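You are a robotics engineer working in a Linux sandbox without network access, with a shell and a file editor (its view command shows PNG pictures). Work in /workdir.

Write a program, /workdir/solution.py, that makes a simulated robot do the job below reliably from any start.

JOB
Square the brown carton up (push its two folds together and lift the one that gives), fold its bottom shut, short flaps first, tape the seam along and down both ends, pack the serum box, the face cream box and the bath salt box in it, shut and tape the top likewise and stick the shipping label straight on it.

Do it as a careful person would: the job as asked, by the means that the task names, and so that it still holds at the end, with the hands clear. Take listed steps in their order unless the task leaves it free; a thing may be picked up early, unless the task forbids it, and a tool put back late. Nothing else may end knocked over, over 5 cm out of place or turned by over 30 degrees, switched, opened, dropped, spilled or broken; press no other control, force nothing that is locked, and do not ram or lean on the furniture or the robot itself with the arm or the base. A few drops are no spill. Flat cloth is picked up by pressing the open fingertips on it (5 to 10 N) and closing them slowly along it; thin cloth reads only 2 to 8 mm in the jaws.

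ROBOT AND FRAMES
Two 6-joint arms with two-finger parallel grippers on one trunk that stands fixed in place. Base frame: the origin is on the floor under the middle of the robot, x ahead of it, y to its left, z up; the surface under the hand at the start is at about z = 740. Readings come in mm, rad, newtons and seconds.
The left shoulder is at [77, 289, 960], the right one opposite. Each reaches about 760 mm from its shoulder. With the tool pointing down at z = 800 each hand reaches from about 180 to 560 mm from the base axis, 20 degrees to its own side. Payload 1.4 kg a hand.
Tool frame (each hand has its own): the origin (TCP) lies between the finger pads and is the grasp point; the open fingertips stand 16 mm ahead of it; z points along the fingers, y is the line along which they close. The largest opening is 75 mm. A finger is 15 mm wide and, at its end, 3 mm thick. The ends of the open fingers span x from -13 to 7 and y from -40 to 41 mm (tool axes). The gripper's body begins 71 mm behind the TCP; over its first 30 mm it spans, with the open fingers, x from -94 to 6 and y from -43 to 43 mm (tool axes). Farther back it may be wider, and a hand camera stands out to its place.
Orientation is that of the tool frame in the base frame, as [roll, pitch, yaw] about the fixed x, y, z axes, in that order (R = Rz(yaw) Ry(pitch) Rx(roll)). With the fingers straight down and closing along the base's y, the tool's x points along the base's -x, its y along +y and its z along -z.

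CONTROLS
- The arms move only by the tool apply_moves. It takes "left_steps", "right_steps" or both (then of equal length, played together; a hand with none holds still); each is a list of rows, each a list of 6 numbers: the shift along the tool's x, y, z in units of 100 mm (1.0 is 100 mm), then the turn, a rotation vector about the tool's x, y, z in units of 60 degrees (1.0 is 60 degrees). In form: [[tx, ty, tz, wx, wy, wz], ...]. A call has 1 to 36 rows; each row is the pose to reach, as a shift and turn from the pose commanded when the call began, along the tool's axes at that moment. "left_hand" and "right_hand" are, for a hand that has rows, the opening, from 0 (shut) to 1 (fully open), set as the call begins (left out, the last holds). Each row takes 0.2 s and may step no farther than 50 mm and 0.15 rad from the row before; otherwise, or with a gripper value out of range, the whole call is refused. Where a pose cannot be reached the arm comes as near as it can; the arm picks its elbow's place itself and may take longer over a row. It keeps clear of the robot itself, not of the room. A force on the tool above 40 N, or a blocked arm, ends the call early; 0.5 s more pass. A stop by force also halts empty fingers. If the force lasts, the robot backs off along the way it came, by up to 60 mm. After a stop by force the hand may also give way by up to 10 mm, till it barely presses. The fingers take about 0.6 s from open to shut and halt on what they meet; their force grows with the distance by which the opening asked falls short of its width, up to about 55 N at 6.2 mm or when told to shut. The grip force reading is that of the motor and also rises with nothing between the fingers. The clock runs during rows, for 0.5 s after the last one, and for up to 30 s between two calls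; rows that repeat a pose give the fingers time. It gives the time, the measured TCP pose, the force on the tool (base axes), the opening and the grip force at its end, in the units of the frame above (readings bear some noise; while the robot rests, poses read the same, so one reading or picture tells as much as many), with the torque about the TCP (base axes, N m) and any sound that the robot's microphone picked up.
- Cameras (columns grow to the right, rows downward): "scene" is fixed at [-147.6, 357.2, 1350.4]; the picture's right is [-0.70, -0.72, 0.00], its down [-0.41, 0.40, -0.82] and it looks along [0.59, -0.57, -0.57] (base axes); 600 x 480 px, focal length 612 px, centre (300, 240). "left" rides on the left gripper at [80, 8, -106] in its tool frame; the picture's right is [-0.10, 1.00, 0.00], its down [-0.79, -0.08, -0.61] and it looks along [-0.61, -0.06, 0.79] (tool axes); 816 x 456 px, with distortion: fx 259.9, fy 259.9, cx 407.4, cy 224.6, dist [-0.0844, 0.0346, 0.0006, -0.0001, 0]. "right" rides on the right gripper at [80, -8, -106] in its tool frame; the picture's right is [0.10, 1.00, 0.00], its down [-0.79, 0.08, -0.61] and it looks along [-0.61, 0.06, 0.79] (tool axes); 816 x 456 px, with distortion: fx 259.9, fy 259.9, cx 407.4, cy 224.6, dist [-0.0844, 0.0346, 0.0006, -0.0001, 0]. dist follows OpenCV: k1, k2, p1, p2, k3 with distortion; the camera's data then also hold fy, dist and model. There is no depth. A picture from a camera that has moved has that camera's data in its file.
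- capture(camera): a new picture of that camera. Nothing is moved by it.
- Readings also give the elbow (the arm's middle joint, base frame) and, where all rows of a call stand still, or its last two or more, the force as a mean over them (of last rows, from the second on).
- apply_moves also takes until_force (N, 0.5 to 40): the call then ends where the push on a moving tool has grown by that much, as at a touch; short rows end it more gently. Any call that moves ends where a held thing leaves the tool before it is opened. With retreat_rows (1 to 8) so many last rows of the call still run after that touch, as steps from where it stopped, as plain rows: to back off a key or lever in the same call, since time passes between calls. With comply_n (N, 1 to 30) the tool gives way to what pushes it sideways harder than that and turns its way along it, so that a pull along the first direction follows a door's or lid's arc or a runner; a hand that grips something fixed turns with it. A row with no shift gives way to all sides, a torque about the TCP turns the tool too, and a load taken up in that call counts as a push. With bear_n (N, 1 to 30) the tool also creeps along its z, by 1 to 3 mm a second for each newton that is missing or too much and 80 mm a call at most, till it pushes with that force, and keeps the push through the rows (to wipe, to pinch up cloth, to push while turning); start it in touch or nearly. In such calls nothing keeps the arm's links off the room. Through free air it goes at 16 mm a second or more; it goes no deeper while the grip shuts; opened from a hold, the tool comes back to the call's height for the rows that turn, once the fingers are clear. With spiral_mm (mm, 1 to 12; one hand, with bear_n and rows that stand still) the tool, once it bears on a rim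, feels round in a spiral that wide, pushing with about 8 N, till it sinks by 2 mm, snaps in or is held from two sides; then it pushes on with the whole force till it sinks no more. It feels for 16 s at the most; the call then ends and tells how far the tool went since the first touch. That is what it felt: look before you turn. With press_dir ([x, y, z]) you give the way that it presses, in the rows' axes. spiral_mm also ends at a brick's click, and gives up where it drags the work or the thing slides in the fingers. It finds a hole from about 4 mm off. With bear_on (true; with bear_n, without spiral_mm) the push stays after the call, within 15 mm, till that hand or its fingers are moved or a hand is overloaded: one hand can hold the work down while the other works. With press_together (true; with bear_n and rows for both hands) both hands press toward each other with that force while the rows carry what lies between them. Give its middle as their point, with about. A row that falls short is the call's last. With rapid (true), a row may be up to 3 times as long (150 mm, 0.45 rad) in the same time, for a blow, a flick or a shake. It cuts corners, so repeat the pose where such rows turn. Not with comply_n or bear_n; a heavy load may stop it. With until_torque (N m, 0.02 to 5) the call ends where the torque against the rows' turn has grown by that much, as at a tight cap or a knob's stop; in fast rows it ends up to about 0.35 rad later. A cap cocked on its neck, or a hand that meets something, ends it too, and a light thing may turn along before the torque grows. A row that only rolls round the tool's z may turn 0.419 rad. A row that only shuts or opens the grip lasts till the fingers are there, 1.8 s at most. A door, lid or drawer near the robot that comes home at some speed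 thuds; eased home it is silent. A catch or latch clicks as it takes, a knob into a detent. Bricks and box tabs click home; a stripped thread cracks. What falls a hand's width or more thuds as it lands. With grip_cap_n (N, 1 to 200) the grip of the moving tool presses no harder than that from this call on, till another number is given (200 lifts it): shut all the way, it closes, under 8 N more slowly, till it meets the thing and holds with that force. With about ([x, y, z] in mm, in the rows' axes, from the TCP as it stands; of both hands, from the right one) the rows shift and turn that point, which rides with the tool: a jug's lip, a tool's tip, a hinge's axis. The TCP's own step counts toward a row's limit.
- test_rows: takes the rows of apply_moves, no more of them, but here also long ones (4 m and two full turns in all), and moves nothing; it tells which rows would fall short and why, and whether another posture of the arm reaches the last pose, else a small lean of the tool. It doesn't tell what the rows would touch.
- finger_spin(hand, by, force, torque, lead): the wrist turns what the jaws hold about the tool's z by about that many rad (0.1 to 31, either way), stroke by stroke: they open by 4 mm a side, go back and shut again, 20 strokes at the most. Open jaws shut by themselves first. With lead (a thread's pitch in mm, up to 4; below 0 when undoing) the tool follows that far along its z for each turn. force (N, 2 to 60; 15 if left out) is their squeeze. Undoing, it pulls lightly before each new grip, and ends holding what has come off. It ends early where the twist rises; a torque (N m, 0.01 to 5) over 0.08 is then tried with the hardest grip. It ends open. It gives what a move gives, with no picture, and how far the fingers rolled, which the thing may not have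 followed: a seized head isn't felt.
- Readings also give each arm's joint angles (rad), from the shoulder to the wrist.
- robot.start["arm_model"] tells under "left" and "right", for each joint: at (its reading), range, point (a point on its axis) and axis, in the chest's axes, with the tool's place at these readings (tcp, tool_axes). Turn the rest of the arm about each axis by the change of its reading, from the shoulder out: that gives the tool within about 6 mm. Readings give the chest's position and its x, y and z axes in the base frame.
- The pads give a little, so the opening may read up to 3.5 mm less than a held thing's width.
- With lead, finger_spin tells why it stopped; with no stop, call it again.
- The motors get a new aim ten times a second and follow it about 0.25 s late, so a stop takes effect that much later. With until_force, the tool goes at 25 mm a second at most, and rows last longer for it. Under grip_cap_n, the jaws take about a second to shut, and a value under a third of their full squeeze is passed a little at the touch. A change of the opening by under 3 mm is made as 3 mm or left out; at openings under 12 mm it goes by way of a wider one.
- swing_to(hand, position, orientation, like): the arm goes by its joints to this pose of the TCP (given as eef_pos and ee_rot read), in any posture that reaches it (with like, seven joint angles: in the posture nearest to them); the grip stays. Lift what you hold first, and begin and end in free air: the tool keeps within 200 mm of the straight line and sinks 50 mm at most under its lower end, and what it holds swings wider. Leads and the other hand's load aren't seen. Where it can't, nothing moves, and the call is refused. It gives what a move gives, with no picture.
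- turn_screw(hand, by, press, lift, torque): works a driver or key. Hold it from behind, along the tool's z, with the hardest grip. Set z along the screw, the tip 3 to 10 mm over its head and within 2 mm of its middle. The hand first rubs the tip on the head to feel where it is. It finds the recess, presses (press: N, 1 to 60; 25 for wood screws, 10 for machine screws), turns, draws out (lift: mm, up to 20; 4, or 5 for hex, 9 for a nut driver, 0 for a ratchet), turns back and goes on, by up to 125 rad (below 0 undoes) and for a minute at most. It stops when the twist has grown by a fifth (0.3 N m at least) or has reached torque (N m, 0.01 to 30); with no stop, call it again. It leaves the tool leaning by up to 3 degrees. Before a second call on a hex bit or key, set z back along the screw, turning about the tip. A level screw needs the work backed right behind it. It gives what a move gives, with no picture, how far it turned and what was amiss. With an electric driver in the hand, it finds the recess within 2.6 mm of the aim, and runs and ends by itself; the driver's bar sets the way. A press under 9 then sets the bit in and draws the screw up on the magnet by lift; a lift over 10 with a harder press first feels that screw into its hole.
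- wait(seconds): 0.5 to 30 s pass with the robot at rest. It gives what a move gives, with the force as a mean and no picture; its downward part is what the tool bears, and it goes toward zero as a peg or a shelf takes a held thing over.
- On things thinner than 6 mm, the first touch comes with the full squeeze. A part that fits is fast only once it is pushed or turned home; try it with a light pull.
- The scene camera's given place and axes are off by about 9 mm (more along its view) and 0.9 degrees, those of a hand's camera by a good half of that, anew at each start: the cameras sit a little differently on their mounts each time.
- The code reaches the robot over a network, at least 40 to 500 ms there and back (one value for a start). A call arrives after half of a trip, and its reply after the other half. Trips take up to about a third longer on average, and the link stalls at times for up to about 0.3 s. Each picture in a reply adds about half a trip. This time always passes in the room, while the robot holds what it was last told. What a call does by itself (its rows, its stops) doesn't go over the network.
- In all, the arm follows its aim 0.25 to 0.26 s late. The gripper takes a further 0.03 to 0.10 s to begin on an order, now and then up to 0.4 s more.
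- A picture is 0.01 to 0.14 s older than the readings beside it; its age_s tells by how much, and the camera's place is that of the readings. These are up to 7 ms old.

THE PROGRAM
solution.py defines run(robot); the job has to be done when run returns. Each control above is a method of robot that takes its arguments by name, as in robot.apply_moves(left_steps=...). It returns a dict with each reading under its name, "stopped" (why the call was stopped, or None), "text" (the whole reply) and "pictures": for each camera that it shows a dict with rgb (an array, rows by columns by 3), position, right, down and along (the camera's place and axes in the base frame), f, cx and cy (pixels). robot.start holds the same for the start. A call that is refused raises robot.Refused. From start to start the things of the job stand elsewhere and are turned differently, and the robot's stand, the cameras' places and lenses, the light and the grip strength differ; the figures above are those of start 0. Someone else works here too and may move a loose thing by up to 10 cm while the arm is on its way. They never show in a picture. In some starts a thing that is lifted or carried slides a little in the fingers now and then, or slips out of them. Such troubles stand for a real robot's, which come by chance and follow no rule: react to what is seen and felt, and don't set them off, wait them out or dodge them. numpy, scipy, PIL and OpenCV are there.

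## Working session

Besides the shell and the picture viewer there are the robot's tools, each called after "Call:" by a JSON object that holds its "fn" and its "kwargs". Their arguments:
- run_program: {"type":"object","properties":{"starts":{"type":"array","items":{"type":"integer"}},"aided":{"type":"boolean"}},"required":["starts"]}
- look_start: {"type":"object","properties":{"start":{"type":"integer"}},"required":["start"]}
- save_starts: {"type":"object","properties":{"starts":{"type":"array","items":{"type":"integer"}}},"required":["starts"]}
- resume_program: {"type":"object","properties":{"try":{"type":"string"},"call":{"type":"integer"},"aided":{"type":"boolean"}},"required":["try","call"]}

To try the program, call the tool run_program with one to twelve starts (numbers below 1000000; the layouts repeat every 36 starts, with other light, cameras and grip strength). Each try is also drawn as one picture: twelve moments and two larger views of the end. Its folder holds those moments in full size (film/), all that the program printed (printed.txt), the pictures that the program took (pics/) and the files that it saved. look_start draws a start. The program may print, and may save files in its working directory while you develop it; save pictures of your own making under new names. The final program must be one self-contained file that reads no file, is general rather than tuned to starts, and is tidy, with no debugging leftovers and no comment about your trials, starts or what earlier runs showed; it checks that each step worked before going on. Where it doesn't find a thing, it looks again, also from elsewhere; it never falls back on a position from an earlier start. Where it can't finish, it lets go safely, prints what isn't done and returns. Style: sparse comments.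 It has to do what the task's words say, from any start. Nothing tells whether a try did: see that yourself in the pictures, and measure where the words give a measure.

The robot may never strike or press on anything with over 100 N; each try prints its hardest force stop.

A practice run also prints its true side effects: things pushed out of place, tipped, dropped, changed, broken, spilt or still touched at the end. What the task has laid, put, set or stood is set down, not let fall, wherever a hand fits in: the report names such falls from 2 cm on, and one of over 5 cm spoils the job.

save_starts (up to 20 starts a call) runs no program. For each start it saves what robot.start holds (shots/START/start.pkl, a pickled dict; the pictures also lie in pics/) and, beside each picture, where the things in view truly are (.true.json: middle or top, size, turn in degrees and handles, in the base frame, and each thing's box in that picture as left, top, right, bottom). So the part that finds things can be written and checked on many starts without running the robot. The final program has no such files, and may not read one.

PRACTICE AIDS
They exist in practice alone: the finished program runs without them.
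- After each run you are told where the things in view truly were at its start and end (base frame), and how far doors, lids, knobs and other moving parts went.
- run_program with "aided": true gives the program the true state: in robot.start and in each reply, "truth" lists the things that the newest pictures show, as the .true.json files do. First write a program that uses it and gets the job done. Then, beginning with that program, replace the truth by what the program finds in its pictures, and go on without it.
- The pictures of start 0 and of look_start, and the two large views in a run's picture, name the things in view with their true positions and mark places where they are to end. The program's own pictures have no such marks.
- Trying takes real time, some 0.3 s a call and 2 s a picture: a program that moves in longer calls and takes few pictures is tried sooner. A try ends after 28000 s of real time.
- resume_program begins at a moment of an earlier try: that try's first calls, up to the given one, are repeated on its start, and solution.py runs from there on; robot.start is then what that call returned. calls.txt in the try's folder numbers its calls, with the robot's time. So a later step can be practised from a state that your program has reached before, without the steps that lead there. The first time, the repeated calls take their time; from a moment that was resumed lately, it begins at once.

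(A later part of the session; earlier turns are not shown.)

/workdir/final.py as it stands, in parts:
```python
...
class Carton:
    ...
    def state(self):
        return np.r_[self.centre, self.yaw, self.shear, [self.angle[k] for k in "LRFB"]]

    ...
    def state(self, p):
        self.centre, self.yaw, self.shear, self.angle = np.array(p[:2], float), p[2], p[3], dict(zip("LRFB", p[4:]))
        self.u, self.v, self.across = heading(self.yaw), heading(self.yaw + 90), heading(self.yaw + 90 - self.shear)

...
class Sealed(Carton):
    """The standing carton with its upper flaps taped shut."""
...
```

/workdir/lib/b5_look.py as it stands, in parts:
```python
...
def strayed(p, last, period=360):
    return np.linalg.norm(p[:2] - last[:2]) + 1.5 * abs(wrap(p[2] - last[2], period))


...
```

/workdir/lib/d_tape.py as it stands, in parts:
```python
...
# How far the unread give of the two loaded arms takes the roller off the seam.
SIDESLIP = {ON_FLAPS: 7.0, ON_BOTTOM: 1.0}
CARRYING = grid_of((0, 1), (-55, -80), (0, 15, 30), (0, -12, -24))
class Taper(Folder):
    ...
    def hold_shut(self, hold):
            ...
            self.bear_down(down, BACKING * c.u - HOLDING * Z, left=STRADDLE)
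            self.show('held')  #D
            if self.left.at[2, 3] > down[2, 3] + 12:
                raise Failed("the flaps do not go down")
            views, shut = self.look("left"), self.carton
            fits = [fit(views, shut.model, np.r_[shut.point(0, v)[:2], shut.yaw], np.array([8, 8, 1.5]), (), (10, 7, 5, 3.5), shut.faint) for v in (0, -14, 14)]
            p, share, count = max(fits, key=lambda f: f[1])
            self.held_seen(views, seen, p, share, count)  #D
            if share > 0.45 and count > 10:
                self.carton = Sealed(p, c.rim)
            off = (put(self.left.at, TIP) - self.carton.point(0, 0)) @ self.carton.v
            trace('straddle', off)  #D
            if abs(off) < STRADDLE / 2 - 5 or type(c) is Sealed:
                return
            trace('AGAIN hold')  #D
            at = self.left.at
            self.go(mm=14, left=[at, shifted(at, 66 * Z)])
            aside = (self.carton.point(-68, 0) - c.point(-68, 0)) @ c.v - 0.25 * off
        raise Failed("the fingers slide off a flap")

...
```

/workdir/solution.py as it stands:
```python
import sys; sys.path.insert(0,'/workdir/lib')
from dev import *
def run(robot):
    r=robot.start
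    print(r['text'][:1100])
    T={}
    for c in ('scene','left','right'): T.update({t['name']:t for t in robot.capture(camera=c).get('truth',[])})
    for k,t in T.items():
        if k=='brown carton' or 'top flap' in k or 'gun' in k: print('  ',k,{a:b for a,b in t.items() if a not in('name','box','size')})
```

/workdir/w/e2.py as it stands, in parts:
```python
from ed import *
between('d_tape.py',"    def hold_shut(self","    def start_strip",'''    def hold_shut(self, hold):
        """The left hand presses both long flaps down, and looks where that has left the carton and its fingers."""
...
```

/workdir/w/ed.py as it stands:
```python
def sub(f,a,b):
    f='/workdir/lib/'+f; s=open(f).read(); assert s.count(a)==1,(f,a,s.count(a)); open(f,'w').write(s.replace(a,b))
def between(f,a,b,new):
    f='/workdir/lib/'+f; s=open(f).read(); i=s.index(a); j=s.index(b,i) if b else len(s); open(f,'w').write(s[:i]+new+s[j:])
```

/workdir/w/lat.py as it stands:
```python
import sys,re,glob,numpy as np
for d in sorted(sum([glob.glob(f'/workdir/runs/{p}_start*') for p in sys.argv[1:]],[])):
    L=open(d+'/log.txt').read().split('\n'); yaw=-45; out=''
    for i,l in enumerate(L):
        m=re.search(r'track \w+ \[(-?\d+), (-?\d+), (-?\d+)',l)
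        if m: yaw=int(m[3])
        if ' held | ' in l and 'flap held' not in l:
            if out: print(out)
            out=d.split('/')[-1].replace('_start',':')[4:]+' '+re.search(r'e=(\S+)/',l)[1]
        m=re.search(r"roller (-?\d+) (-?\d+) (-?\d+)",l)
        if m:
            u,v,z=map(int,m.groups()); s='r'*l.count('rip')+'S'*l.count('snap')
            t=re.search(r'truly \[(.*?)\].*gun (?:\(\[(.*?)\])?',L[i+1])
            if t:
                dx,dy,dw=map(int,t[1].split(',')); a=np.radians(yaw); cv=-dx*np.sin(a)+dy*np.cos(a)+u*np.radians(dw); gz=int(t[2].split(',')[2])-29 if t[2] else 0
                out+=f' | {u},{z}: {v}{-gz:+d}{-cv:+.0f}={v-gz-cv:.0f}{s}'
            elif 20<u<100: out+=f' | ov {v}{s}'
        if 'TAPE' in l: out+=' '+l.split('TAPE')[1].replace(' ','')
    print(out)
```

```bash
cd /workdir; cat lib/b5_look.py; python w/lat.py 107 | cut -c1-260
```

```text
from b4_carton import *


# ---------------------------------------------------------------- looking

SIGHTLINES = orientations(-Z, 60, 10)
GAZES = frame([[0, -0.45, 1]] + [[s * x, y, 1] for x, y in ((0.4, -0.35), (0.75, -0.2), (0.9, 0.05)) for s in (-1, 1)], X)
UNSEEN = [box([600, 0, TABLE], np.eye(3), [430, 1200, 100]), box([900, 0, 900], np.eye(3), [280, 1200, 200])]


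def is_sure(name, share, count, score):
    return count > 8 and share > 0.38 and score > (0.22 if name == "flat carton" else 0.6)


def strayed(p, last, period=360):
    return np.linalg.norm(p[:2] - last[:2]) + 1.5 * abs(wrap(p[2] - last[2], period))


class Finder(Mover):
    def __init__(self, robot):
        super().__init__(robot)
        self.places, self.clutter, self.carton, self.edge = {}, [], None, 150.0

    def things(self, *but):
        return self.clutter + [outline(name, p) for name, p in self.places.items() if name not in but]

    def room(self, *but):
        return TOP + self.things(*but)

    def around(self, *but):
        return self.room(*but) + (self.carton.bulk() if self.carton else [])

    def reach(self, hand, T, opening=None):
        """One hand goes to T while the other makes way."""
        self.travel(self.around(), {} if opening is None else {hand: opening}, **{hand: T, OTHER[hand]: resting_pose(OTHER[hand])})

    def look(self, *hands):
        return [View(self.call("capture", camera=h)["pictures"][h], self.arms[h], self.arms[OTHER[h]]) for h in hands]

    def survey(self):
        """Looks the table over with both hands, calibrates the arms on these pictures and finds the things."""
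        views = [View(self.robot.start["pictures"][h], self.arms[h], self.arms[OTHER[h]]) for h in HANDS]
        for q in SURVEY:
            self.travel(UNSEEN, **{h: fk(h, q) for h in HANDS})
            views += self.look(*HANDS)
        calibration = Calibration(views)
        calibration.solve()
        calibration.apply()
        balance(views)
        found = {name: find(views, name, [450, -150, 0], (260, 560), 180) for name in SHAPES}
        cloud = calibration.apply(levelling(views, {name: f[0] for name, f in found.items() if name != "label" and f[1] > 0.25}))
        found = {name: find(views, name, f[0], 15, 5) for name, f in found.items()}
        self.places = {name: f[0] for name, f in found.items()}
        self.edge, side = table_edges(views)
        self.clutter = clutter(views, cloud, self.things(), self.edge) + [box([500, side - 100, 900], np.eye(3), [800, 100, 700])]
        self.surveyed(found, views)  #D
        for name, (_, *marks) in found.items():
            if not is_sure(name, *marks):
                self.locate(name)

    def viewpoint(self, hand, points, other, rise, swing):
        """A pose from which the hand's camera sees the points past its shut fingers, from rise degrees up."""
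        arm, middle = self.arms[hand], points.mean(0)
        lens = View(self.robot.start["pictures"][hand], arm, None, 0.0)
        far = 1.7 * np.linalg.norm(points - middle, axis=1).max() + 60
        cameras = np.concatenate([pose(middle - k * far * SIGHTLINES[:, :, 2], SIGHTLINES @ gaze.T) for k in (0.8, 1.0, 1.25) for gaze in GAZES])
        w = Ways(arm, (cameras @ inv(arm.mount))[:, None])
        T = cameras[w.index]
        seen = pick_pixels(cv2.erode(lens.free, np.ones((15, 15))), lens.pixels((points - T[:, None, :3, 3]) @ T[:, :3, :3])).mean(1)
        wanted = heading(bearing(root(hand) - middle) + swing) * np.cos(np.radians(rise)) + np.sin(np.radians(rise)) * Z
        side = T[:, :3, 3] - middle
        w.bonus += 4 * seen + 5 * unit(side) @ wanted - np.linalg.norm(side, axis=1) / far
        w.margins["reach"] = w.margins["reach"] + 0.4
        w.margins["other"] = (ball_gap(arm.reckoned(arm.solve(w.prune(1500).T[:, 0])[0], 0.0), other) - self.berth) / 45
        return w.clear("room", self.around(), 35).best()[0]

    def sight(self, points, hands=HANDS, rise=62.0, swings=(0, 0)):
        """Pictures of the points from above, each hand's from a side that is swung round from its own."""
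        goals = {h: resting_pose(h) for h in HANDS}
        try:
            for h in hands:
                other = self.arms[OTHER[h]]
                goals[h] = self.viewpoint(h, points, other.reckoned(other.solve(goals[other.hand])[0], 0.0), rise, swings[HANDS.index(h)])
            self.travel(self.around(), dict.fromkeys(hands, 0), **goals)
        except Failed as why:
            if isinstance(why, Stopped) or len(hands) == 1:
                raise
            return self.sight(points, ["left" if points[:, 1].mean() > -100 else "right"], rise, swings)
        return self.look(*hands)

    def spot(self, name, views, span, turn=180):
        """Whether the pictures show a thing near its last place; if so, its place is renewed."""
        p, *marks = find(views, name, self.places[name], span, turn, self.carton.bulk() if self.carton else ())
        p, marks = self.spotted(name, views, span, turn, p, marks)  #D
        if is_sure(name, *marks):
            self.places[name] = p
        return is_sure(name, *marks)

    def glimpse(self, name, *hands):
        """Whether hands that are close to a thing see it in its place."""
        views, shape, last = self.look(*hands), SHAPES[name], self.places[name]
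        fits = [] if name == "label" else [find(views, name, last, 50, 14, self.carton.bulk() if self.carton else ())]
        if name in ("label", *SIZES):
            fits.append(fit([v.filtered(shape.look) for v in views], shape.model, last, shape.spread, (), (10, 7, 5, 3.5)))
        p, share, *_ = max(fits, key=lambda f: f[1])
        self.spotted(name, views, 50, 14, p, [share, *_, 1][:3], True)  #D
        there = strayed(p, last, shape.period) < (9 if name == "label" else 20) and share > (0.58 if name in ("label", *SIZES) else 0.4)
        if there and name in ("gun", *SIZES):
            self.places[name] = p
        return there

    def locate(self, name):
        y = self.places[name][1]
        hands = HANDS if -350 < y < 80 else ["left" if y > 0 else "right"]
        for span, rise, swing in ((130, 68, 0), (200, 75, 60), (400, 55, -40)):
            if self.spot(name, self.sight(corners(*outline(name, self.places[name]), span / 3), hands, rise, (swing, -swing)), span):
                return self.places[name]
        raise Failed(f"the {name} is not to be seen")

    def approach(self, name, go, hands, slack=12.0):
        """Goes to a thing and makes sure that it still lies there."""
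        last = self.places[name]
        go()
        if not self.glimpse(name, *hands):
            if strayed(self.locate(name), last, SHAPES[name].period) > slack:
                raise Moved(f"the {name} has moved")
            go()

    def likeliest(self, views, guesses, span, turn):
        fits = []
        for guess in guesses:
            fits.append(follow(views, guess, span, turn, self.things()))
            if fits[-1][1] > 0.47:
                break
        return self.tracked(views, span, turn, fits)  #D
        return max(fits, key=lambda f: f[1])

    def track(self, *others, rise=62, swings=(0, 0)):
        """Renews the carton's state; others are further ways in which it may have come to rest. Gives the pictures."""
        expected, views = self.carton, []
        guesses = [expected, *others, *expected.variants()]
        for span, turn, least, *side in ((110, 25, 0.43, rise, swings), (140, 45, 0.38, 70, (50, -50)), (200, 90, 0.28, 52, (-30, 30))):
            views += self.sight(corners(*guesses[0].bulk()[0], span / 5), HANDS, *side)
            found, share, count = self.likeliest(views, guesses, span, turn)
            agrees = type(found) is type(expected) and strayed(found.state, expected.state) < 12 and np.abs(found.state - expected.state)[4:].max() < 12
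            if share > (0.28 if agrees else least) and count > 40:
                self.carton = found
                return views
        raise Failed("the carton is not to be seen")

    def approach_carton(self, go, hands):
        """Goes to the carton and makes sure that it still stands there. Gives it as these hands see it."""
        c = self.carton
        go()
        views = self.look(*hands)
        p, share, count = fit(views, c.model, c.state, c.spread, self.things(), (12, 8, 5, 3.5), c.faint)
        self.confirmed(views, p, share, count)  #D
        if count > 12 and (share < 0.4 or count > 25 and strayed(p, c.state) > 11):
            self.track()
            if strayed(self.carton.state, c.state) > 9:
                raise Moved("the carton has moved")
            self.carton = c
            go()
        return c.at(p) if count > 25 and share > 0.4 and strayed(p, c.state) < 11 else c

    def withdraw(self):
        """Stops all pushing and takes the empty hands back from whatever they touch."""
        free = [arm for arm in self.arms.values() if not len(arm.held)]
        with contextlib.suppress(Stopped):
            self.go(rows=3, **{h: arm.at for h, arm in self.arms.items()})
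            self.go(hold=1, grips={arm.hand: min(arm.opening + 14, 75) for arm in free}, options=dict(grip_cap_n=200))
        goals = {arm.hand: shifted(arm.at @ pose([0, 0, -45]), 25 * Z) for arm in free}
        with contextlib.suppress(Stopped):
            self.go(mm=15, **{h: T for h, T in goals.items() if self.arms[h].solve(T)[1] > 0.02})

    def persist(self, act, review, done=None, tries=4, passable=None):
        """Repeats act, and after it review, until done (or until act runs through). After the last try, passable is enough."""
        while tries > 0:
            if done and done():
                return
            try:
                tries -= 1
                act()
                if not done:
                    return
            except Moved as why:
                trace('MOVED', str(why))  #D
                print(f"starting over: {why}")
                tries += 0.7
                continue
            except Failed as why:
                trace('RETRY', str(why))  #D
                print(f"breaking off: {why}")
                self.withdraw()
            try:
                review()
            except Stopped as why:
                trace('AGAIN', str(why))  #D
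                self.withdraw()
                review()
        if not (done and done() or passable and passable()):
            raise Failed("it did not work in several tries")
40 [4,3,1]
40 [1,2,2] | 127,-35: 9-6-5=-2r | ov 8rr | -60,11: 4-5-6=-7r | -116,-37: -1-2-4=-7r [1.0,1.0,0.67]
40 [-5,2,0] | 128,-39: 3-5-1=-3rrS | ov 3rr | -57,13: -2-4+2=-4r | -119,-40: -5-1+4=-2r [1.0,1.0,1.0]
48 [-3,0,0] | 126,-37: 9-2-2=5r | ov 5rr | -64,10: 4+0+1=5r | -119,-39: 3+5+2=10r [1.0,1.0,1.0]
48 [-2,1,-1] | 120,-37: 4-6-1=-3rrS | ov 1 | ov 1rr | -67,13: -3-2-1=-6r | -128,-40: -5+3-1=-3r [1.0,1.0,1.0]
49 [-3,2,-1] | 121,-41: 8-7-2=-1r | ov 10r | ov 6rr | -66,12: 1-5-2=-6r | -124,-38: 2-1-1=-0r [1.0,1.0,1.0]
49 [-3,2,-2] | 120,-39: 6-5+8=9rrS | ov 3r | ov 0rr | -67,10: -4-1+4=-1r | -123,-37: -6+3+4=1r [1.0,1.0,1.0]
50 [-5,5,-2] | 122,-40: 7-7+1=1r | ov 8rr | -66,13: 4-5-2=-3r | -124,-37: 2-2-4=-4r [1.0,1.0,1.0]
50 [-6,3,-4] | 115,-39: 25-47-0=-22 | 112,-32: 5-48-0=-43 | ov 18 | ov 33 [0.05,0.17,0.0] [0.0,0.0,0.5]
50 [-4,5,-4] | 121,-39: 5-4+3=4rrS | ov 4rr | -64,14: -2-2+3=-1r | -125,-38: -4+2+3=1r [1.0,1.0,1.0]
52 [-2,1,-2] | 123,-38: 9-6-3=0r | ov 9rr | -64,13: 5-4-3=-2r | -121,-36: 2+0-1=1r [1.0,1.0,1.0]
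52 [-5,-1,-4] | 132,-40: 1-5+10=6rrS | ov 1r | ov 0rr | -57,12: -1+0+10=9r | -114,-38: -4+2+10=8r [1.0,1.0,1.0]
53 [-1,0,-1] | 124,-39: 8-7-1=-0r | ov 7r | -61,11: 5-5-1=-1r | -120,-38: 3-1+1=3r [1.0,1.0,1.0]
53 [0,0,-2] | 123,-37: 6-5+8=9rrS | ov -1rr | -65,10: -2-2+5=1r | -120,-37: -5+1+4=-0r [1.0,1.0,1.0]
54 [0,-1,-1] | 127,-38: 8-5-3=0r | ov 8rr | -62,11: 6-2-3=1rr | -119,-38: 4+1-3=2r [1.0,1.0,1.0]
54 [-7,7,-2] | 131,-40: -1-2+9=6rrS | ov 1rr | -59,10: -1+0+6=5r | -113,-35: -6+5+4=3r [1.0,1.0,1.0]
55 [-2,1,-2] | 123,-40: 8-4-2=2r | ov 8rr | -62,14: 2-2-2=-2rr | -125,-39: 2+3-2=3r [1.0,1.0,1.0]
55 [-4,0,-3] | 128,-38: 3-2+7=8rrS | ov -2rr | -60,10: -3+0+7=4r | -118,-38: -7+4+7=4r [1.0,1.0,nan]
57 [-2,1,-2] | 122,-40: 7-4-3=0r | ov 6rr | -67,9: 3-2-1=-0r | -121,-37: 1+2-2=1r [1.0,1.0,1.0]
57 [-3,1,-2] | 120,-38: 4-5+1=0rrS | ov 3 | ov 1rr | -68,10: -2-3+1=-4r | -125,-37: -5+1+1=-3r [1.0,1.0,nan]
58 [-2,2,-3] | 127,-37: 6-1-7=-2r | ov 10rr | ov 7r | -59,18: 3-1-7=-5r | -120,-37: 6+2-7=1r [1.0,1.0,1.0]
58 [-3,0,-4] | 121,-40: 6-4-1=1rrS | ov 2r | ov 4rr | -64,15: 0-2+3=1r | -126,-39: -3+1+1=-1r [1.0,1.0,nan]
65 [-4,-2,-2] | 125,-39: 9-4-4=1r | ov 7rr | -59,10: 4-2-3=-1r | -119,-38: 2+3-4=1r [1.0,1.0,1.0]
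65 [-4,0,-4] | 120,-39: 4-3-0=1rrS | ov -1rr | -67,10: -2-1-0=-3r | -124,-36: -7+3-0=-4r [1.0,1.0,1.0]
76 [1,3,-1] | 124,-36: 9-8+0=1r | ov 6rr | -64,9: 1-5-1=-5r | -119,-38: -1+1-1=-1r [1.0,1.0,1.0]
76 [-2,4,-1] | 122,-39: 5-7+2=0rS | ov -3rr | -66,8: -2-3+2=-3r | -119,-37: -9+3+1=-5r [1.0,1.0,0.5]
```

```bash
cd /workdir/w; python - <<'E'
from ed import *
sub('d_tape.py','''            if share > 0.45 and count > 10:
                self.carton = Sealed(p, c.rim)
''','''            if share > 0.45 and count > 10:
                # The empty carton slides under the hand, the packed one hardly.
                slid = c.rim == ON_FLAPS or strayed(p, shut.state) > 18
                self.carton = Sealed(p if slid else 0.2 * p + 0.8 * shut.state[:3], c.rim)
''')
sub('d_tape.py','ON_BOTTOM: 1.0}','ON_BOTTOM: 2.5}')
E
cd /workdir; grep -n "def fit" -A32 lib/b3_find.py; cat lib/f_turn.py; cat w/dryall.sh
```

```text
62:def fit(views, model, p, spread, solids=(), reaches=(12, 8, 5, 3.5), faint=0.0):
63-    """Moves a model's edges onto those in the pictures that are more than faint. Gives its state, the share that was found, and their number."""
64-    start = p = np.array(p, float)
65-    counts = pieces(model(p)[0])[2]
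66-    for reach in reaches:
67-        edges, own = model(p)
68-        P, D, _ = pieces(edges, counts)
69-        moved = np.array([pieces(model(p + 0.01 * e)[0], counts)[0] for e in np.diag(spread)])
70-        rows = []
71-        for v in views:
72-            seen = v.shows(P, solids, own)
73-            if seen.any():
74-                at, normal, worth = v.edges_near(P[seen], D[seen], reach)
75-                mm = np.linalg.norm(P[seen] - v.eye, axis=1) / v.K[0, 0]
76-                miss = dot(v.project(P[seen]) - at, normal) * mm
77-                slope = (dot(v.project(moved[:, seen]) - at, normal) * mm - miss) / 0.01
78-                rows.append(np.c_[miss, np.maximum(worth - faint, 0), np.hypot(0.7 * mm, 1.0), slope.T])
79-        if not rows:
80-            return start, 0.0, 0
81-        rows = np.concatenate(rows)
82-        (miss, worth, noise), J, step = rows[:, :3].T, rows[:, 3:], np.zeros(len(p))
83-        for _ in range(5):
84-            weight = worth / noise ** 2 / (1 + ((miss + J @ step) / (0.3 * reach)) ** 2) ** 2
85-            step = -np.linalg.solve(J.T * weight @ J + np.eye(len(p)), J.T @ (weight * miss) + (p - start) / spread)
86-        p = p + step * spread
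87-    found = np.minimum(worth / 0.4, 1) * np.exp(-0.5 * ((miss + J @ step) / noise) ** 2)
88-    return p, found.mean(), len(found)
89-
90-
91-def top_view(views, xs, ys, z, tints=()):
92-    """Means over the views, on a level plane: each tint's likelihood, and the edges as (cos, sin) of twice their angle."""
93-    total, count = 0.0, 0.0
94-    for v in views:
from d_tape import *


# ---------------------------------------------------------------- turning and shifting the carton

MOVABLE = ("flat carton", *SIZES)
CORNERS = np.array([[x, y, z] for x in (-113.5, 113.5) for y in (-78.5, 78.5) for z in (-54, 126)])
STANDS = grid_of((452, 462, 476, 490), (-210, -232, -254, -276), (-45, -48, -52))
ROLLS = {ON_FLAPS: 90, ON_BOTTOM: 270}
PIVOT, SQUEEZE = np.array([0.0, 50.0, 6.0]), 5.0
# The carton's roll as it is laid over, how far ahead of its last place the pivot is then, and the push down.
LAYING = np.array([(90, -105, 0), (108, -105, 0.3), (128, -58, 1), (150, 8, 1), (165, 12, 0.3), (180, 0, 0.3)])


def rolled(yaw, roll):
    """The carton's axes; at a roll of 90 it stands bottom up, at 180 it lies open to the robot, at 270 it stands upright."""
    return rot(heading(yaw), -roll) @ frame(heading(yaw + 90), heading(yaw))


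def pivot_stage(place, roll):
    return np.r_[place[:2] + (rolled(place[2], roll) @ PIVOT)[:2], place[2], roll]


def ground_balls(u0, u1, v0, v1, up=10.0):
    """Small spheres along the outline of a rectangle."""
    P = pieces(rectangle(u0, u1, v0, v1, up))[0]
    return np.c_[P, np.full(len(P), 5.0)]


def tipping_grasps():
    """The grasps of the upper flap (first lean, skew, flip, aside) with which only the fingers touch the carton."""
    grid, c = grid_of((8, 16, 24, 34, 46), (-45, -30, -21, -12, 0, 12, 21, 30), (1, -1), (-18, 0, 18)), Carton(np.zeros(3), 0.0)
    R = rot(Y, grid[:, 1]) @ frame(-Z, -grid[:, 2:3] * X)
    balls = moved_balls(pose([0, 76.75, 58] + grid[:, 3:] * X, R), hand_balls(3))
    return grid[np.minimum(clearance(balls, [c.flap(k) for k in "LR"]), clearance(balls[:, PALM:], [c.flap("B")])) > 10]


TIPPING = tipping_grasps()


class Turner(Taper):
    def best_stand(self, rim):
        """The place of the standing carton at which both arms fold and tape it best."""
        def margin(p):
            c = Carton(p, rim, F=-10, B=-10)
            run = self.tape_run(c)
            return min(w.margin() for w in (*self.short_ways(c), self.long_ways(c, "B"), self.hold_ways(c, run), self.beside_ways(c, run)))

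        places, self.places = self.places, {name: p for name, p in self.places.items() if name not in MOVABLE}
        gap = clearance(moved_balls(placed(STANDS), ground_balls(-114, 114, -79, 79)), self.things()) / 45
        free = np.flatnonzero(gap > min(1, gap.max()) - 0.5)
        margins = np.minimum([margin(p) for p in STANDS[free]], gap[free])
        self.places = places
        trace('stand', rim, STANDS[free[margins.argmax()]], margins.max(), gap[free[margins.argmax()]])  #D
        return STANDS[free[margins.argmax()]]

    def tip_ways(self, place, rim, *but):
        """The hand's way from the upper flap of the lying carton: through the air, and then about the carton's foot."""
        first, skew, flip, aside = TIPPING.T
        foot = np.array([0, -78.5, TABLE + 50 - rim])
        start, end = (np.r_[(p[:2] + (rolled(p[2], roll) @ foot)[:2]), p[2]] for p, roll in ((place, 180), (self.stands[rim], 270)))
        keys, sag = [], 0.2 * first
        for roll, bend, share, lift in ((0, 0, 0, 0), (0, 0.7 * first, 0, 0), (first + 2 - sag / 2, sag / 2, 0.1, 22), (38, 1.25 * sag, 0.6, 32),
                                        (58 - sag, sag, 0.9, 26), (75 - sag, sag, 1, 12), (82 - sag / 2, sag / 2 - 4, 1, -1), (90, -10, 1, -1)):
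            x, y, yaw = start + (end - start) * share
            K, D, H = (rolled(yaw, 180 + a + 0 * first) for a in (roll, roll + bend, np.maximum(roll + bend, first)))
            R = rot(H[:, :, 1], skew) @ frame(-H[:, :, 2], -flip[:, None] * H[:, :, 0])
            T = pose([x, y, TABLE + lift] + K @ ([0, 76.75, 50.5] - foot) + 58 * D[:, :, 2] + aside[:, None] * K[:, :, 0], R)
            keys += [T] if keys else [T @ pose([0, 0, -55]), T]
        w = Ways(self.right, np.stack(keys, 1), 40)
        w.bonus -= (0.015 * first + 0.005 * np.abs(skew) + 0.005 * np.abs(aside))[w.index]
        return w.clear("room", self.room(*but), 25)

    def tip_up(self):
        """Takes the lying carton by its upper flap and stands it up, that flap on top."""
        c = self.carton
        T = self.tip_ways(c.state[:3], c.rim).best()
        self.approach_carton(lambda: self.reach("right", T[0], 46), ["right"])
        self.go(mm=15, right=T[1])
        self.grip("right", 30, 1, rows=3, right=T[1:3])
        self.show('gripped')  #D
        self.go(mm=16, rad=0.08, hold=1, right=[(K, 1.5 * Z) for K in T[3:6]])
        self.go(mm=14, rad=0.08, right=[(T[6], 1.5 * Z), T[7]])
        self.show('touches')  #D
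        # A foot that has come down too far ahead bears the hand up.
        last = shifted(T[8], np.clip(2.5 * (self.right.at[2, 3] - T[7][2, 3] - 10), 0, 50) * heading(self.stand[2] + 90))
        self.go(mm=12, rad=0.08, hold=1, right=(last, -3 * Z))
        self.show('stands')  #D
        self.carton, away = Carton(self.stand, c.rim), shifted(last, (68 + (self.right.at - last)[2, 3]) * Z)
        self.ungrip("right", 40, 3, right=last)
        self.go(mm=20, right=self.right.eased(away))

    def lying_place(self, *but):
        """Where the carton can be laid down and taken up again."""
        P = grid_of(np.arange(max(self.edge + 135, 440), 545, 20), np.arange(-300, -110, 30), (-90, -78, -65))
        margin = np.minimum(clearance(moved_balls(placed(P), ground_balls(-125, 125, -140, 75)), self.things(*but)) / 30, 1.2)
        cost = np.linalg.norm(P - self.stands[ON_BOTTOM], axis=1) / 500
        for i in np.flatnonzero(margin > 0.5 * margin.max()):
            margin[i] = min(margin[i], self.tip_ways(P[i], ON_BOTTOM, *but).margin())
        trace('lying', P[np.argmax(margin - cost)], margin[np.argmax(margin - cost)])  #D
        return P[np.argmax(margin - cost)]

    def end_ways(self, c, stages):
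        """Ways of the fingertips on both end walls of the shut carton, as it goes through stages of (the pivot's x and y, yaw, roll)."""
        stages = np.r_[[pivot_stage(c.state, ROLLS[c.rim])], stages]
        yaws, rolls = stages[:, 2:].T
        R = rolled(yaws, rolls)
        P = np.c_[stages[:, :2], TABLE - ((CORNERS - PIVOT) @ R[:, 2].T).min(0)]
        walls = [box(p + K @ ([0, 0, 36] - PIVOT), K, [113.5, 85, 95]) for p, K in zip(P, R)]
        along, axis = np.interp(rolls, [90, 140, 180], [-0.6, 0.4, 0]), heading(yaws[-1])
        turns = np.array([rot(Z, k * (yaws - yaws[-1])) @ rot(axis, -a * along) for k in (1, 0.6) for a in (0, 20, 40)])
        ways = {}
        for h in HANDS:
            n = -SIDE[h] * heading(yaws)
            w = Ways(self.arms[h], fingertip_paths(P + 113.5 * n, n, turns, 0.2))
            w.margins["near"] = w.arm.solve(shifted(w.T[:, 0], 30 * n[0]))[1] / 0.25
            w.margins["corner"] = np.abs(dot(w.T[..., :3, 1], n)).min(1) / 0.4
            w.bonus += 0.6 * rotvec(w.T[:, 1, :3, :3] @ np.swapaxes(w.T[:, 3, :3, :3], 1, 2)) @ axis
            ways[h] = w.slope(walls, range(len(P)), 0.0 if np.ptp(rolls) else 0.15).clear("room", self.room(), 20)
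        return ways

    def lead_ends(self, stages, pushes, after):
        """Pinches both end walls and takes the carton through the stages; after is what it should then be."""
        paths = {h: w.best() for h, w in self.end_ways(self.carton, stages).items()}
        out = {h: -SIDE[h] * heading(np.r_[self.carton.yaw, stages[:, 2]]) for h in HANDS}
        near = {h: shifted(T[0], 30 * out[h][0]) for h, T in paths.items()}
        self.approach_carton(lambda: self.travel(self.around(), dict.fromkeys(HANDS, 0), **near), HANDS)
        self.go(mm=12, **{h: shifted(T[0], 3 * out[h][0]) for h, T in paths.items()})
        keys = {h: [(T, -SQUEEZE * n - p * Z) for T, n, p in zip(paths[h], out[h], [0, *pushes])] for h in HANDS}
        self.go(rows=4, hold=1, **{h: k[0] for h, k in keys.items()})
        self.show('pinch')  #D
        self.carton = after
        self.go(mm=16, hold=1, **{h: k[1:] for h, k in keys.items()})
        self.show('lying')  #D
        self.go(rows=3, **{h: [T[-1], shifted(T[-1], 30 * out[h][-1] + 10 * Z)] for h, T in paths.items()})

    def sliding(self, c):
        return np.linspace(*(pivot_stage(p, ROLLS[c.rim]) for p in (c.state, self.stand)), 4)[1:]

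    def shift(self):
        """A shut carton has no flap to be taken by, so it is slid between the fingertips."""
        c = self.carton
        if not self.folded("FB", 72):
            return super().shift()
        self.lead_ends(self.sliding(c), [0.3] * 3, c.at(np.r_[self.stand, c.state[3:]]))

    def end_margin(self, c, stages):
        return min(w.margin() for w in self.end_ways(c, stages).values())

    def tape_margin(self, c):
        """Taping turns the carton a little, and to turn it over the hands must then still reach its ends."""
        after = Sealed(c.state[:3] + 5 * Z, c.rim)
        return min(super().tape_margin(c), self.end_margin(after, self.sliding(after)) if c.rim == ON_FLAPS else 1.0)

    def lay_over(self, place):
        """Rolls the carton away from the robot onto its side; it swings between the fingertips."""
        stages = pivot_stage(place, 180) + np.c_[LAYING[:, 1:2] * heading(place[2] + 90), LAYING[:, 0] - 180]
        self.centre(lambda c: self.end_margin(c, stages))
        self.lead_ends(stages, LAYING[:, 2], Lying(place, ON_BOTTOM))

    def stand_up(self):
        lying = self.carton
        self.persist(self.tip_up, lambda: self.track(lying), lambda: not isinstance(self.carton, Lying))

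    def turn_over(self):
        def review():
            views = self.track(Sealed(place, ON_FLAPS), Carton(place, ON_BOTTOM), Sealed(self.stands[ON_FLAPS], ON_FLAPS))
            # Only the tape tells a carton that has fallen back from one that has rolled on to its bottom.
            if not isinstance(self.carton, Lying):
                c = Sealed(self.carton.state, ON_FLAPS)
                self.carton = Carton(c.state, ON_BOTTOM) if c.tape_shares(views)[0] < 0.4 else c

        place = self.lying_place()
        self.persist(lambda: self.lay_over(place), review, lambda: self.carton.rim == ON_BOTTOM)
        self.stand_up()
cd /workdir; for k in ${@:-0 1 3 4 6 9 11 17 22 23 30 32}; do python lib/dev.py $k; done > w/dryA.txt 2>&1; grep -E "layout|RETRY|failed|CURVE|flat | stand |views|Error" w/dryA.txt | cut -c1-120 | tr '\n' ' ' | sed 's/######## /\n/g; s/, /,/g; s/  */ /g; s/\.0//g'; echo
```

```bash
cd /workdir; time bash w/dryall.sh 0 4 23 30; grep -cE "LIMIT" w/dryA.txt; grep -E "LIMIT|done|Traceback" w/dryA.txt | head -20; cat w/stub.py
```

```text
layout 0 stand 917 [452,-210,-48] 0.9 2 stand 843 [476,-232,-48] 0.9 1.5 flat [471,-199,-131] [463,-224,-74] 1.3 views 80 calls 285 t 774 
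layout 4 stand 917 [452,-254,-45] 0.4 0.4 stand 843 [462,-276,-48] 0.5 0.5 flat [407,-317,-90] [414,-340,-77] 1 views 80 calls 289 t 776 
layout 23 stand 917 [452,-210,-48] 0.8 0.8 stand 843 [476,-232,-45] 0.8 0.9 flat [335,-254,-57] [414,-299,-74] 1.1 views 80 calls 286 t 774.9 
layout 30 stand 917 [452,-210,-48] 0.9 2.6 stand 843 [490,-210,-45] 1 1.8 flat [394,-6,-91] [438,-124,-74] 1.1 views 81 calls 292 t 779 
2
done
    LIMIT r q4 0.0 6/6 go:296 fold_short:133 short:172
    LIMIT l q3 0.01 9/16 go:296 lay_tape:245 act:288
done
done
done
import sys; sys.path.insert(0,'/workdir/lib')
from dev import *
def run(robot):
    Dev(robot).logged()
real	3m40.826s
user	3m36.678s
sys	0m4.384s
```

```bash
cd /workdir; cp w/stub.py solution.py
```

```text
(no output)
```

Call:
{"fn": "run_program", "kwargs": {"starts": [170,168,174,1012,1014,1023,1031,1037,1034,1010,1019,1041], "aided": true}}

```text
start 170: the program ran to its end; ended at 913 s after 429 calls; force stops 0; side effects: none; picture: runs/113_start170/film.png
truly, at the start (base frame, mm): brown carton middle [494.0, -244.0, 742.0], turned -115.0 degrees; serum box middle [356.0, 18.0, 759.0], turned -82.0 degrees; brown carton inside top [454.0, -225.0, 818.0], turned -115.0 degrees; face cream box middle [460.0, 133.0, 760.0], turned -89.0 degrees; bath salt box middle [448.0, -8.0, 756.0], turned -114.0 degrees; shipping label middle [639.0, -12.0, 815.0], turned -82.0 degrees; brown carton back bottom flap middle [350.0, -342.0, 751.0], turned to 0.0 degrees (shut 90.0, open 0.0); brown carton right bottom flap middle [339.0, -376.0, 744.0], turned to -0.0 degrees (shut 90.0, open 0.0); brown carton back wall middle [431.0, -380.0, 751.0], turned to 178.0 degrees (shut 90.0, open 0.0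); brown carton front bottom flap middle [414.0, -207.0, 742.0], turned to 0.0 degrees (shut 90.0, open 0.0); brown carton left bottom flap middle [432.0, -176.0, 748.0], turned to 0.0 degrees (shut 90.0, open 0.0); brown carton left wall middle [509.0, -213.0, 748.0], turned to 2.0 degrees (shut 90.0, open 0.0); brown carton back top flap middle [511.0, -418.0, 751.0], turned to 0.0 degrees (shut 90.0, open 0.0); brown carton front top flap middle [575.0, -282.0, 742.0], turned to 0.0 degrees (shut 90.0, open 0.0); brown carton left top flap middle [586.0, -249.0, 748.0], turned to 0.0 degrees (shut 90.0, open 0.0); red tape gun middle [549.0, -557.0, 769.0], turned 13.0 degrees
truly, at the end (base frame, mm): brown carton middle [530.0, -160.0, 792.0], turned -44.0 degrees; shipping label middle [503.0, -190.0, 845.0], turned -132.0 degrees; brown carton back top flap middle [452.0, -246.0, 843.0], turned to 90.3 degrees (shut 90.0, open 0.0); brown carton back wall middle [425.0, -273.0, 792.0], turned to 91.8 degrees (shut 90.0, open 0.0); brown carton left top flap middle [425.0, -164.0, 839.0], turned to 90.0 degrees (shut 90.0, open 0.0); brown carton right top flap middle [529.0, -269.0, 839.0], turned to 90.9 degrees (shut 90.0, open 0.0); brown carton front top flap middle [503.0, -188.0, 843.0], turned to 90.3 degrees (shut 90.0, open 0.0); brown carton left wall middle [397.0, -139.0, 792.0], turned to 88.2 degrees (shut 90.0, open 0.0); brown carton right wall middle [557.0, -295.0, 792.0], turned to 88.2 degrees (shut 90.0, open 0.0); red tape gun middle [530.0, -559.0, 769.0], turned 11.0 degrees
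truly, parts that move: brown carton back bottom flap turns from 90 (shut) to 0 (open) degrees: 0 at the start, -30.2 to 90.3 on the way, 90 at the end; brown carton right bottom flap turns from 90 (shut) to 0 (open) degrees: -0 at the start, -0.1 to 158.8 on the way, 89.7 at the end; brown carton back wall turns from 90 (shut) to 0 (open) degrees: 178 at the start, 45 to 178 on the way, 91.8 at the end; brown carton front bottom flap turns from 90 (shut) to 0 (open) degrees: 0 at the start, -11.7 to 90.3 on the way, 90 at the end; brown carton left bottom flap turns from 90 (shut) to 0 (open) degrees: 0 at the start, 0 to 158.8 on the way, 89.7 at the end; brown carton left wall turns from 90 (shut) to 0 (open) degrees: 2 at the start, 2 to 135 on the way, 88.2 at the end; brown carton back top flap turns from 90 (shut) to 0 (open) degrees: 0 at the start, -12.7 to 90.4 on the way, 90.3 at the end; brown carton front top flap turns from 90 (shut) to 0 (open) degrees: 0 at the start, -14.6 to 90.3 on the way, 90.3 at the end
calls 429 t 913.3 truth used | 0 | done

start 168: the program ran to its end; ended at 964 s after 430 calls; force stops 0; side effects: none; picture: runs/113_start168/film.png
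truly, at the start (base frame, mm): brown carton middle [385.0, -160.0, 742.0], turned -90.0 degrees; serum box middle [263.0, 178.0, 759.0], turned -81.0 degrees; brown carton inside top [340.0, -160.0, 818.0], turned -90.0 degrees; face cream box middle [370.0, 185.0, 760.0], turned -90.0 degrees; bath salt box middle [361.0, 86.0, 756.0], turned -147.0 degrees; shipping label middle [499.0, 110.0, 815.0], turned -90.0 degrees; brown carton front bottom flap middle [296.0, -160.0, 742.0], turned to 0.0 degrees (shut 90.0, open 0.0); brown carton left bottom flap middle [300.0, -125.0, 748.0], turned to 0.0 degrees (shut 90.0, open 0.0); brown carton left wall middle [385.0, -125.0, 748.0], turned to 2.0 degrees (shut 90.0, open 0.0); brown carton back bottom flap middle [296.0, -310.0, 751.0], turned to 0.0 degrees (shut 90.0, open 0.0); brown carton back wall middle [385.0, -310.0, 751.0], turned to 178.0 degrees (shut 90.0, open 0.0); brown carton left top flap middle [470.0, -125.0, 748.0], turned to 0.0 degrees (shut 90.0, open 0.0); brown carton front top flap middle [474.0, -160.0, 742.0], turned to 0.0 degrees (shut 90.0, open 0.0); brown carton right bottom flap middle [300.0, -345.0, 744.0], turned to -0.0 degrees (shut 90.0, open 0.0); brown carton right wall middle [385.0, -345.0, 744.0], turned to 2.0 degrees (shut 90.0, open 0.0); brown carton back top flap middle [474.0, -310.0, 751.0], turned to 0.0 degrees (shut 90.0, open 0.0)
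truly, at the end (base frame, mm): brown carton middle [531.0, -212.0, 792.0], turned -50.0 degrees; shipping label middle [507.0, -240.0, 845.0], turned -142.0 degrees; brown carton back top flap middle [446.0, -290.0, 843.0], turned to 90.3 degrees (shut 90.0, open 0.0); brown carton back wall middle [417.0, -314.0, 792.0], turned to 92.6 degrees (shut 90.0, open 0.0); brown carton left top flap middle [428.0, -205.0, 839.0], turned to 90.0 degrees (shut 90.0, open 0.0); brown carton right top flap middle [520.0, -321.0, 839.0], turned to 90.6 degrees (shut 90.0, open 0.0); brown carton front top flap middle [502.0, -236.0, 843.0], turned to 90.2 degrees (shut 90.0, open 0.0); brown carton left wall middle [402.0, -177.0, 792.0], turned to 87.4 degrees (shut 90.0, open 0.0); red tape gun middle [392.0, -571.0, 769.0], turned -1.0 degrees; brown carton right wall middle [545.0, -349.0, 792.0], turned to 87.4 degrees (shut 90.0, open 0.0); pink pyjama shorts middle [621.0, 334.0, 781.0], its own corners (two of the hem, then the upper outer ends) [[577.0, 349.0, 745.0], [585.0, 238.0, 746.0], [698.0, 234.0, 745.0], [720.0, 363.0, 747.0]], the middle of its top edge [649.0, 268.0, 745.0], 17% lying open; washing basket middle [625.0, 314.0, 780.0], turned -90.0 degrees; label feeder middle [525.0, 110.0, 777.0], turned -90.0 degrees; face oil bottle middle [600.0, 555.0, 777.0], turned -90.0 degrees; wrapped face soap middle [595.0, 640.0, 759.0], turned -90.0 degrees
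truly, parts that move: brown carton front bottom flap turns from 90 (shut) to 0 (open) degrees: 0 at the start, -12.5 to 90.3 on the way, 90.1 at the end; brown carton left bottom flap turns from 90 (shut) to 0 (open) degrees: 0 at the start, 0 to 159 on the way, 89.7 at the end; brown carton left wall turns from 90 (shut) to 0 (open) degrees: 2 at the start, 2 to 135 on the way, 87.4 at the end; brown carton back bottom flap turns from 90 (shut) to 0 (open) degrees: 0 at the start, -23.1 to 90.3 on the way, 90 at the end; brown carton back wall turns from 90 (shut) to 0 (open) degrees: 178 at the start, 45 to 178 on the way, 92.6 at the end; brown carton left top flap turns from 90 (shut) to 0 (open) degrees: 0 at the start, -14.4 to 158.9 on the way, 90 at the end; brown carton front top flap turns from 90 (shut) to 0 (open) degrees: 0 at the start, -22.2 to 90.3 on the way, 90.2 at the end; brown carton right bottom flap turns from 90 (shut) to 0 (open) degrees: -0 at the start, -0 to 162.3 on the way, 89.8 at the end
calls 430 t 964.0 truth used | 0 | RETRY stopped in row 2 (left hand): the held thing left the tool; the  | done

start 174: the program ran to its end; ended at 1006 s after 445 calls; force stops 0; side effects: none; picture: runs/113_start174/film.png
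truly, at the start (base frame, mm): brown carton middle [394.0, -6.0, 742.0], turned -91.0 degrees; serum box middle [321.0, 291.0, 759.0], turned 89.0 degrees; brown carton inside top [350.0, -5.0, 818.0], turned -91.0 degrees; face cream box middle [415.0, 295.0, 760.0], turned -89.0 degrees; bath salt box middle [412.0, 183.0, 756.0], turned 152.0 degrees; shipping label middle [576.0, 180.0, 815.0], turned -110.0 degrees; brown carton front bottom flap middle [305.0, -4.0, 742.0], turned to 0.0 degrees (shut 90.0, open 0.0); brown carton left bottom flap middle [310.0, 31.0, 748.0], turned to 0.0 degrees (shut 90.0, open 0.0); brown carton back bottom flap middle [302.0, -154.0, 751.0], turned to 0.0 degrees (shut 90.0, open 0.0); brown carton right bottom flap middle [305.0, -189.0, 744.0], turned to -0.0 degrees (shut 90.0, open 0.0); brown carton left wall middle [395.0, 29.0, 748.0], turned to 2.0 degrees (shut 90.0, open 0.0); brown carton back wall middle [391.0, -156.0, 751.0], turned to 178.0 degrees (shut 90.0, open 0.0); brown carton right wall middle [390.0, -191.0, 744.0], turned to 2.0 degrees (shut 90.0, open 0.0); brown carton left top flap middle [480.0, 27.0, 748.0], turned to 0.0 degrees (shut 90.0, open 0.0); brown carton front top flap middle [483.0, -8.0, 742.0], turned to 0.0 degrees (shut 90.0, open 0.0); brown carton back top flap middle [480.0, -158.0, 751.0], turned to 0.0 degrees (shut 90.0, open 0.0)
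truly, at the end (base frame, mm): brown carton middle [539.0, -157.0, 792.0], turned -47.0 degrees; shipping label middle [511.0, -182.0, 845.0], turned -139.0 degrees; brown carton back top flap middle [459.0, -240.0, 843.0], turned to 90.4 degrees (shut 90.0, open 0.0); brown carton back wall middle [431.0, -266.0, 792.0], turned to 92.4 degrees (shut 90.0, open 0.0); brown carton left top flap middle [436.0, -156.0, 834.0], turned to 97.0 degrees (shut 90.0, open 0.0); brown carton right top flap middle [534.0, -267.0, 836.0], turned to 95.0 degrees (shut 90.0, open 0.0); red tape gun middle [496.0, -478.0, 769.0], turned 18.0 degrees; brown carton front top flap middle [511.0, -183.0, 843.0], turned to 90.3 degrees (shut 90.0, open 0.0); brown carton left wall middle [409.0, -130.0, 792.0], turned to 87.6 degrees (shut 90.0, open 0.0); brown carton right wall middle [561.0, -294.0, 792.0], turned to 87.6 degrees (shut 90.0, open 0.0); label feeder middle [600.0, 171.0, 777.0], turned -110.0 degrees; pink pyjama shorts middle [671.0, 434.0, 781.0], its own corners (two of the hem, then the upper outer ends) [[627.0, 449.0, 745.0], [635.0, 338.0, 746.0], [748.0, 334.0, 745.0], [770.0, 463.0, 747.0]], the middle of its top edge [699.0, 368.0, 745.0], 17% lying open; washing basket middle [675.0, 414.0, 780.0], turned -90.0 degrees
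truly, parts that move: brown carton front bottom flap turns from 90 (shut) to 0 (open) degrees: 0 at the start, -15.7 to 90.3 on the way, 90 at the end; brown carton left bottom flap turns from 90 (shut) to 0 (open) degrees: 0 at the start, 0 to 158.1 on the way, 89.7 at the end; brown carton back bottom flap turns from 90 (shut) to 0 (open) degrees: 0 at the start, -15.6 to 90.2 on the way, 90 at the end; brown carton right bottom flap turns from 90 (shut) to 0 (open) degrees: -0 at the start, -0 to 162.4 on the way, 89.7 at the end; brown carton left wall turns from 90 (shut) to 0 (open) degrees: 2 at the start, 2 to 135 on the way, 87.6 at the end; brown carton back wall turns from 90 (shut) to 0 (open) degrees: 178 at the start, 45 to 178 on the way, 92.4 at the end; brown carton right wall turns from 90 (shut) to 0 (open) degrees: 2 at the start, 2 to 135 on the way, 87.6 at the end; brown carton left top flap turns from 90 (shut) to 0 (open) degrees: 0 at the start, -14.7 to 164.6 on the way, 97 at the end
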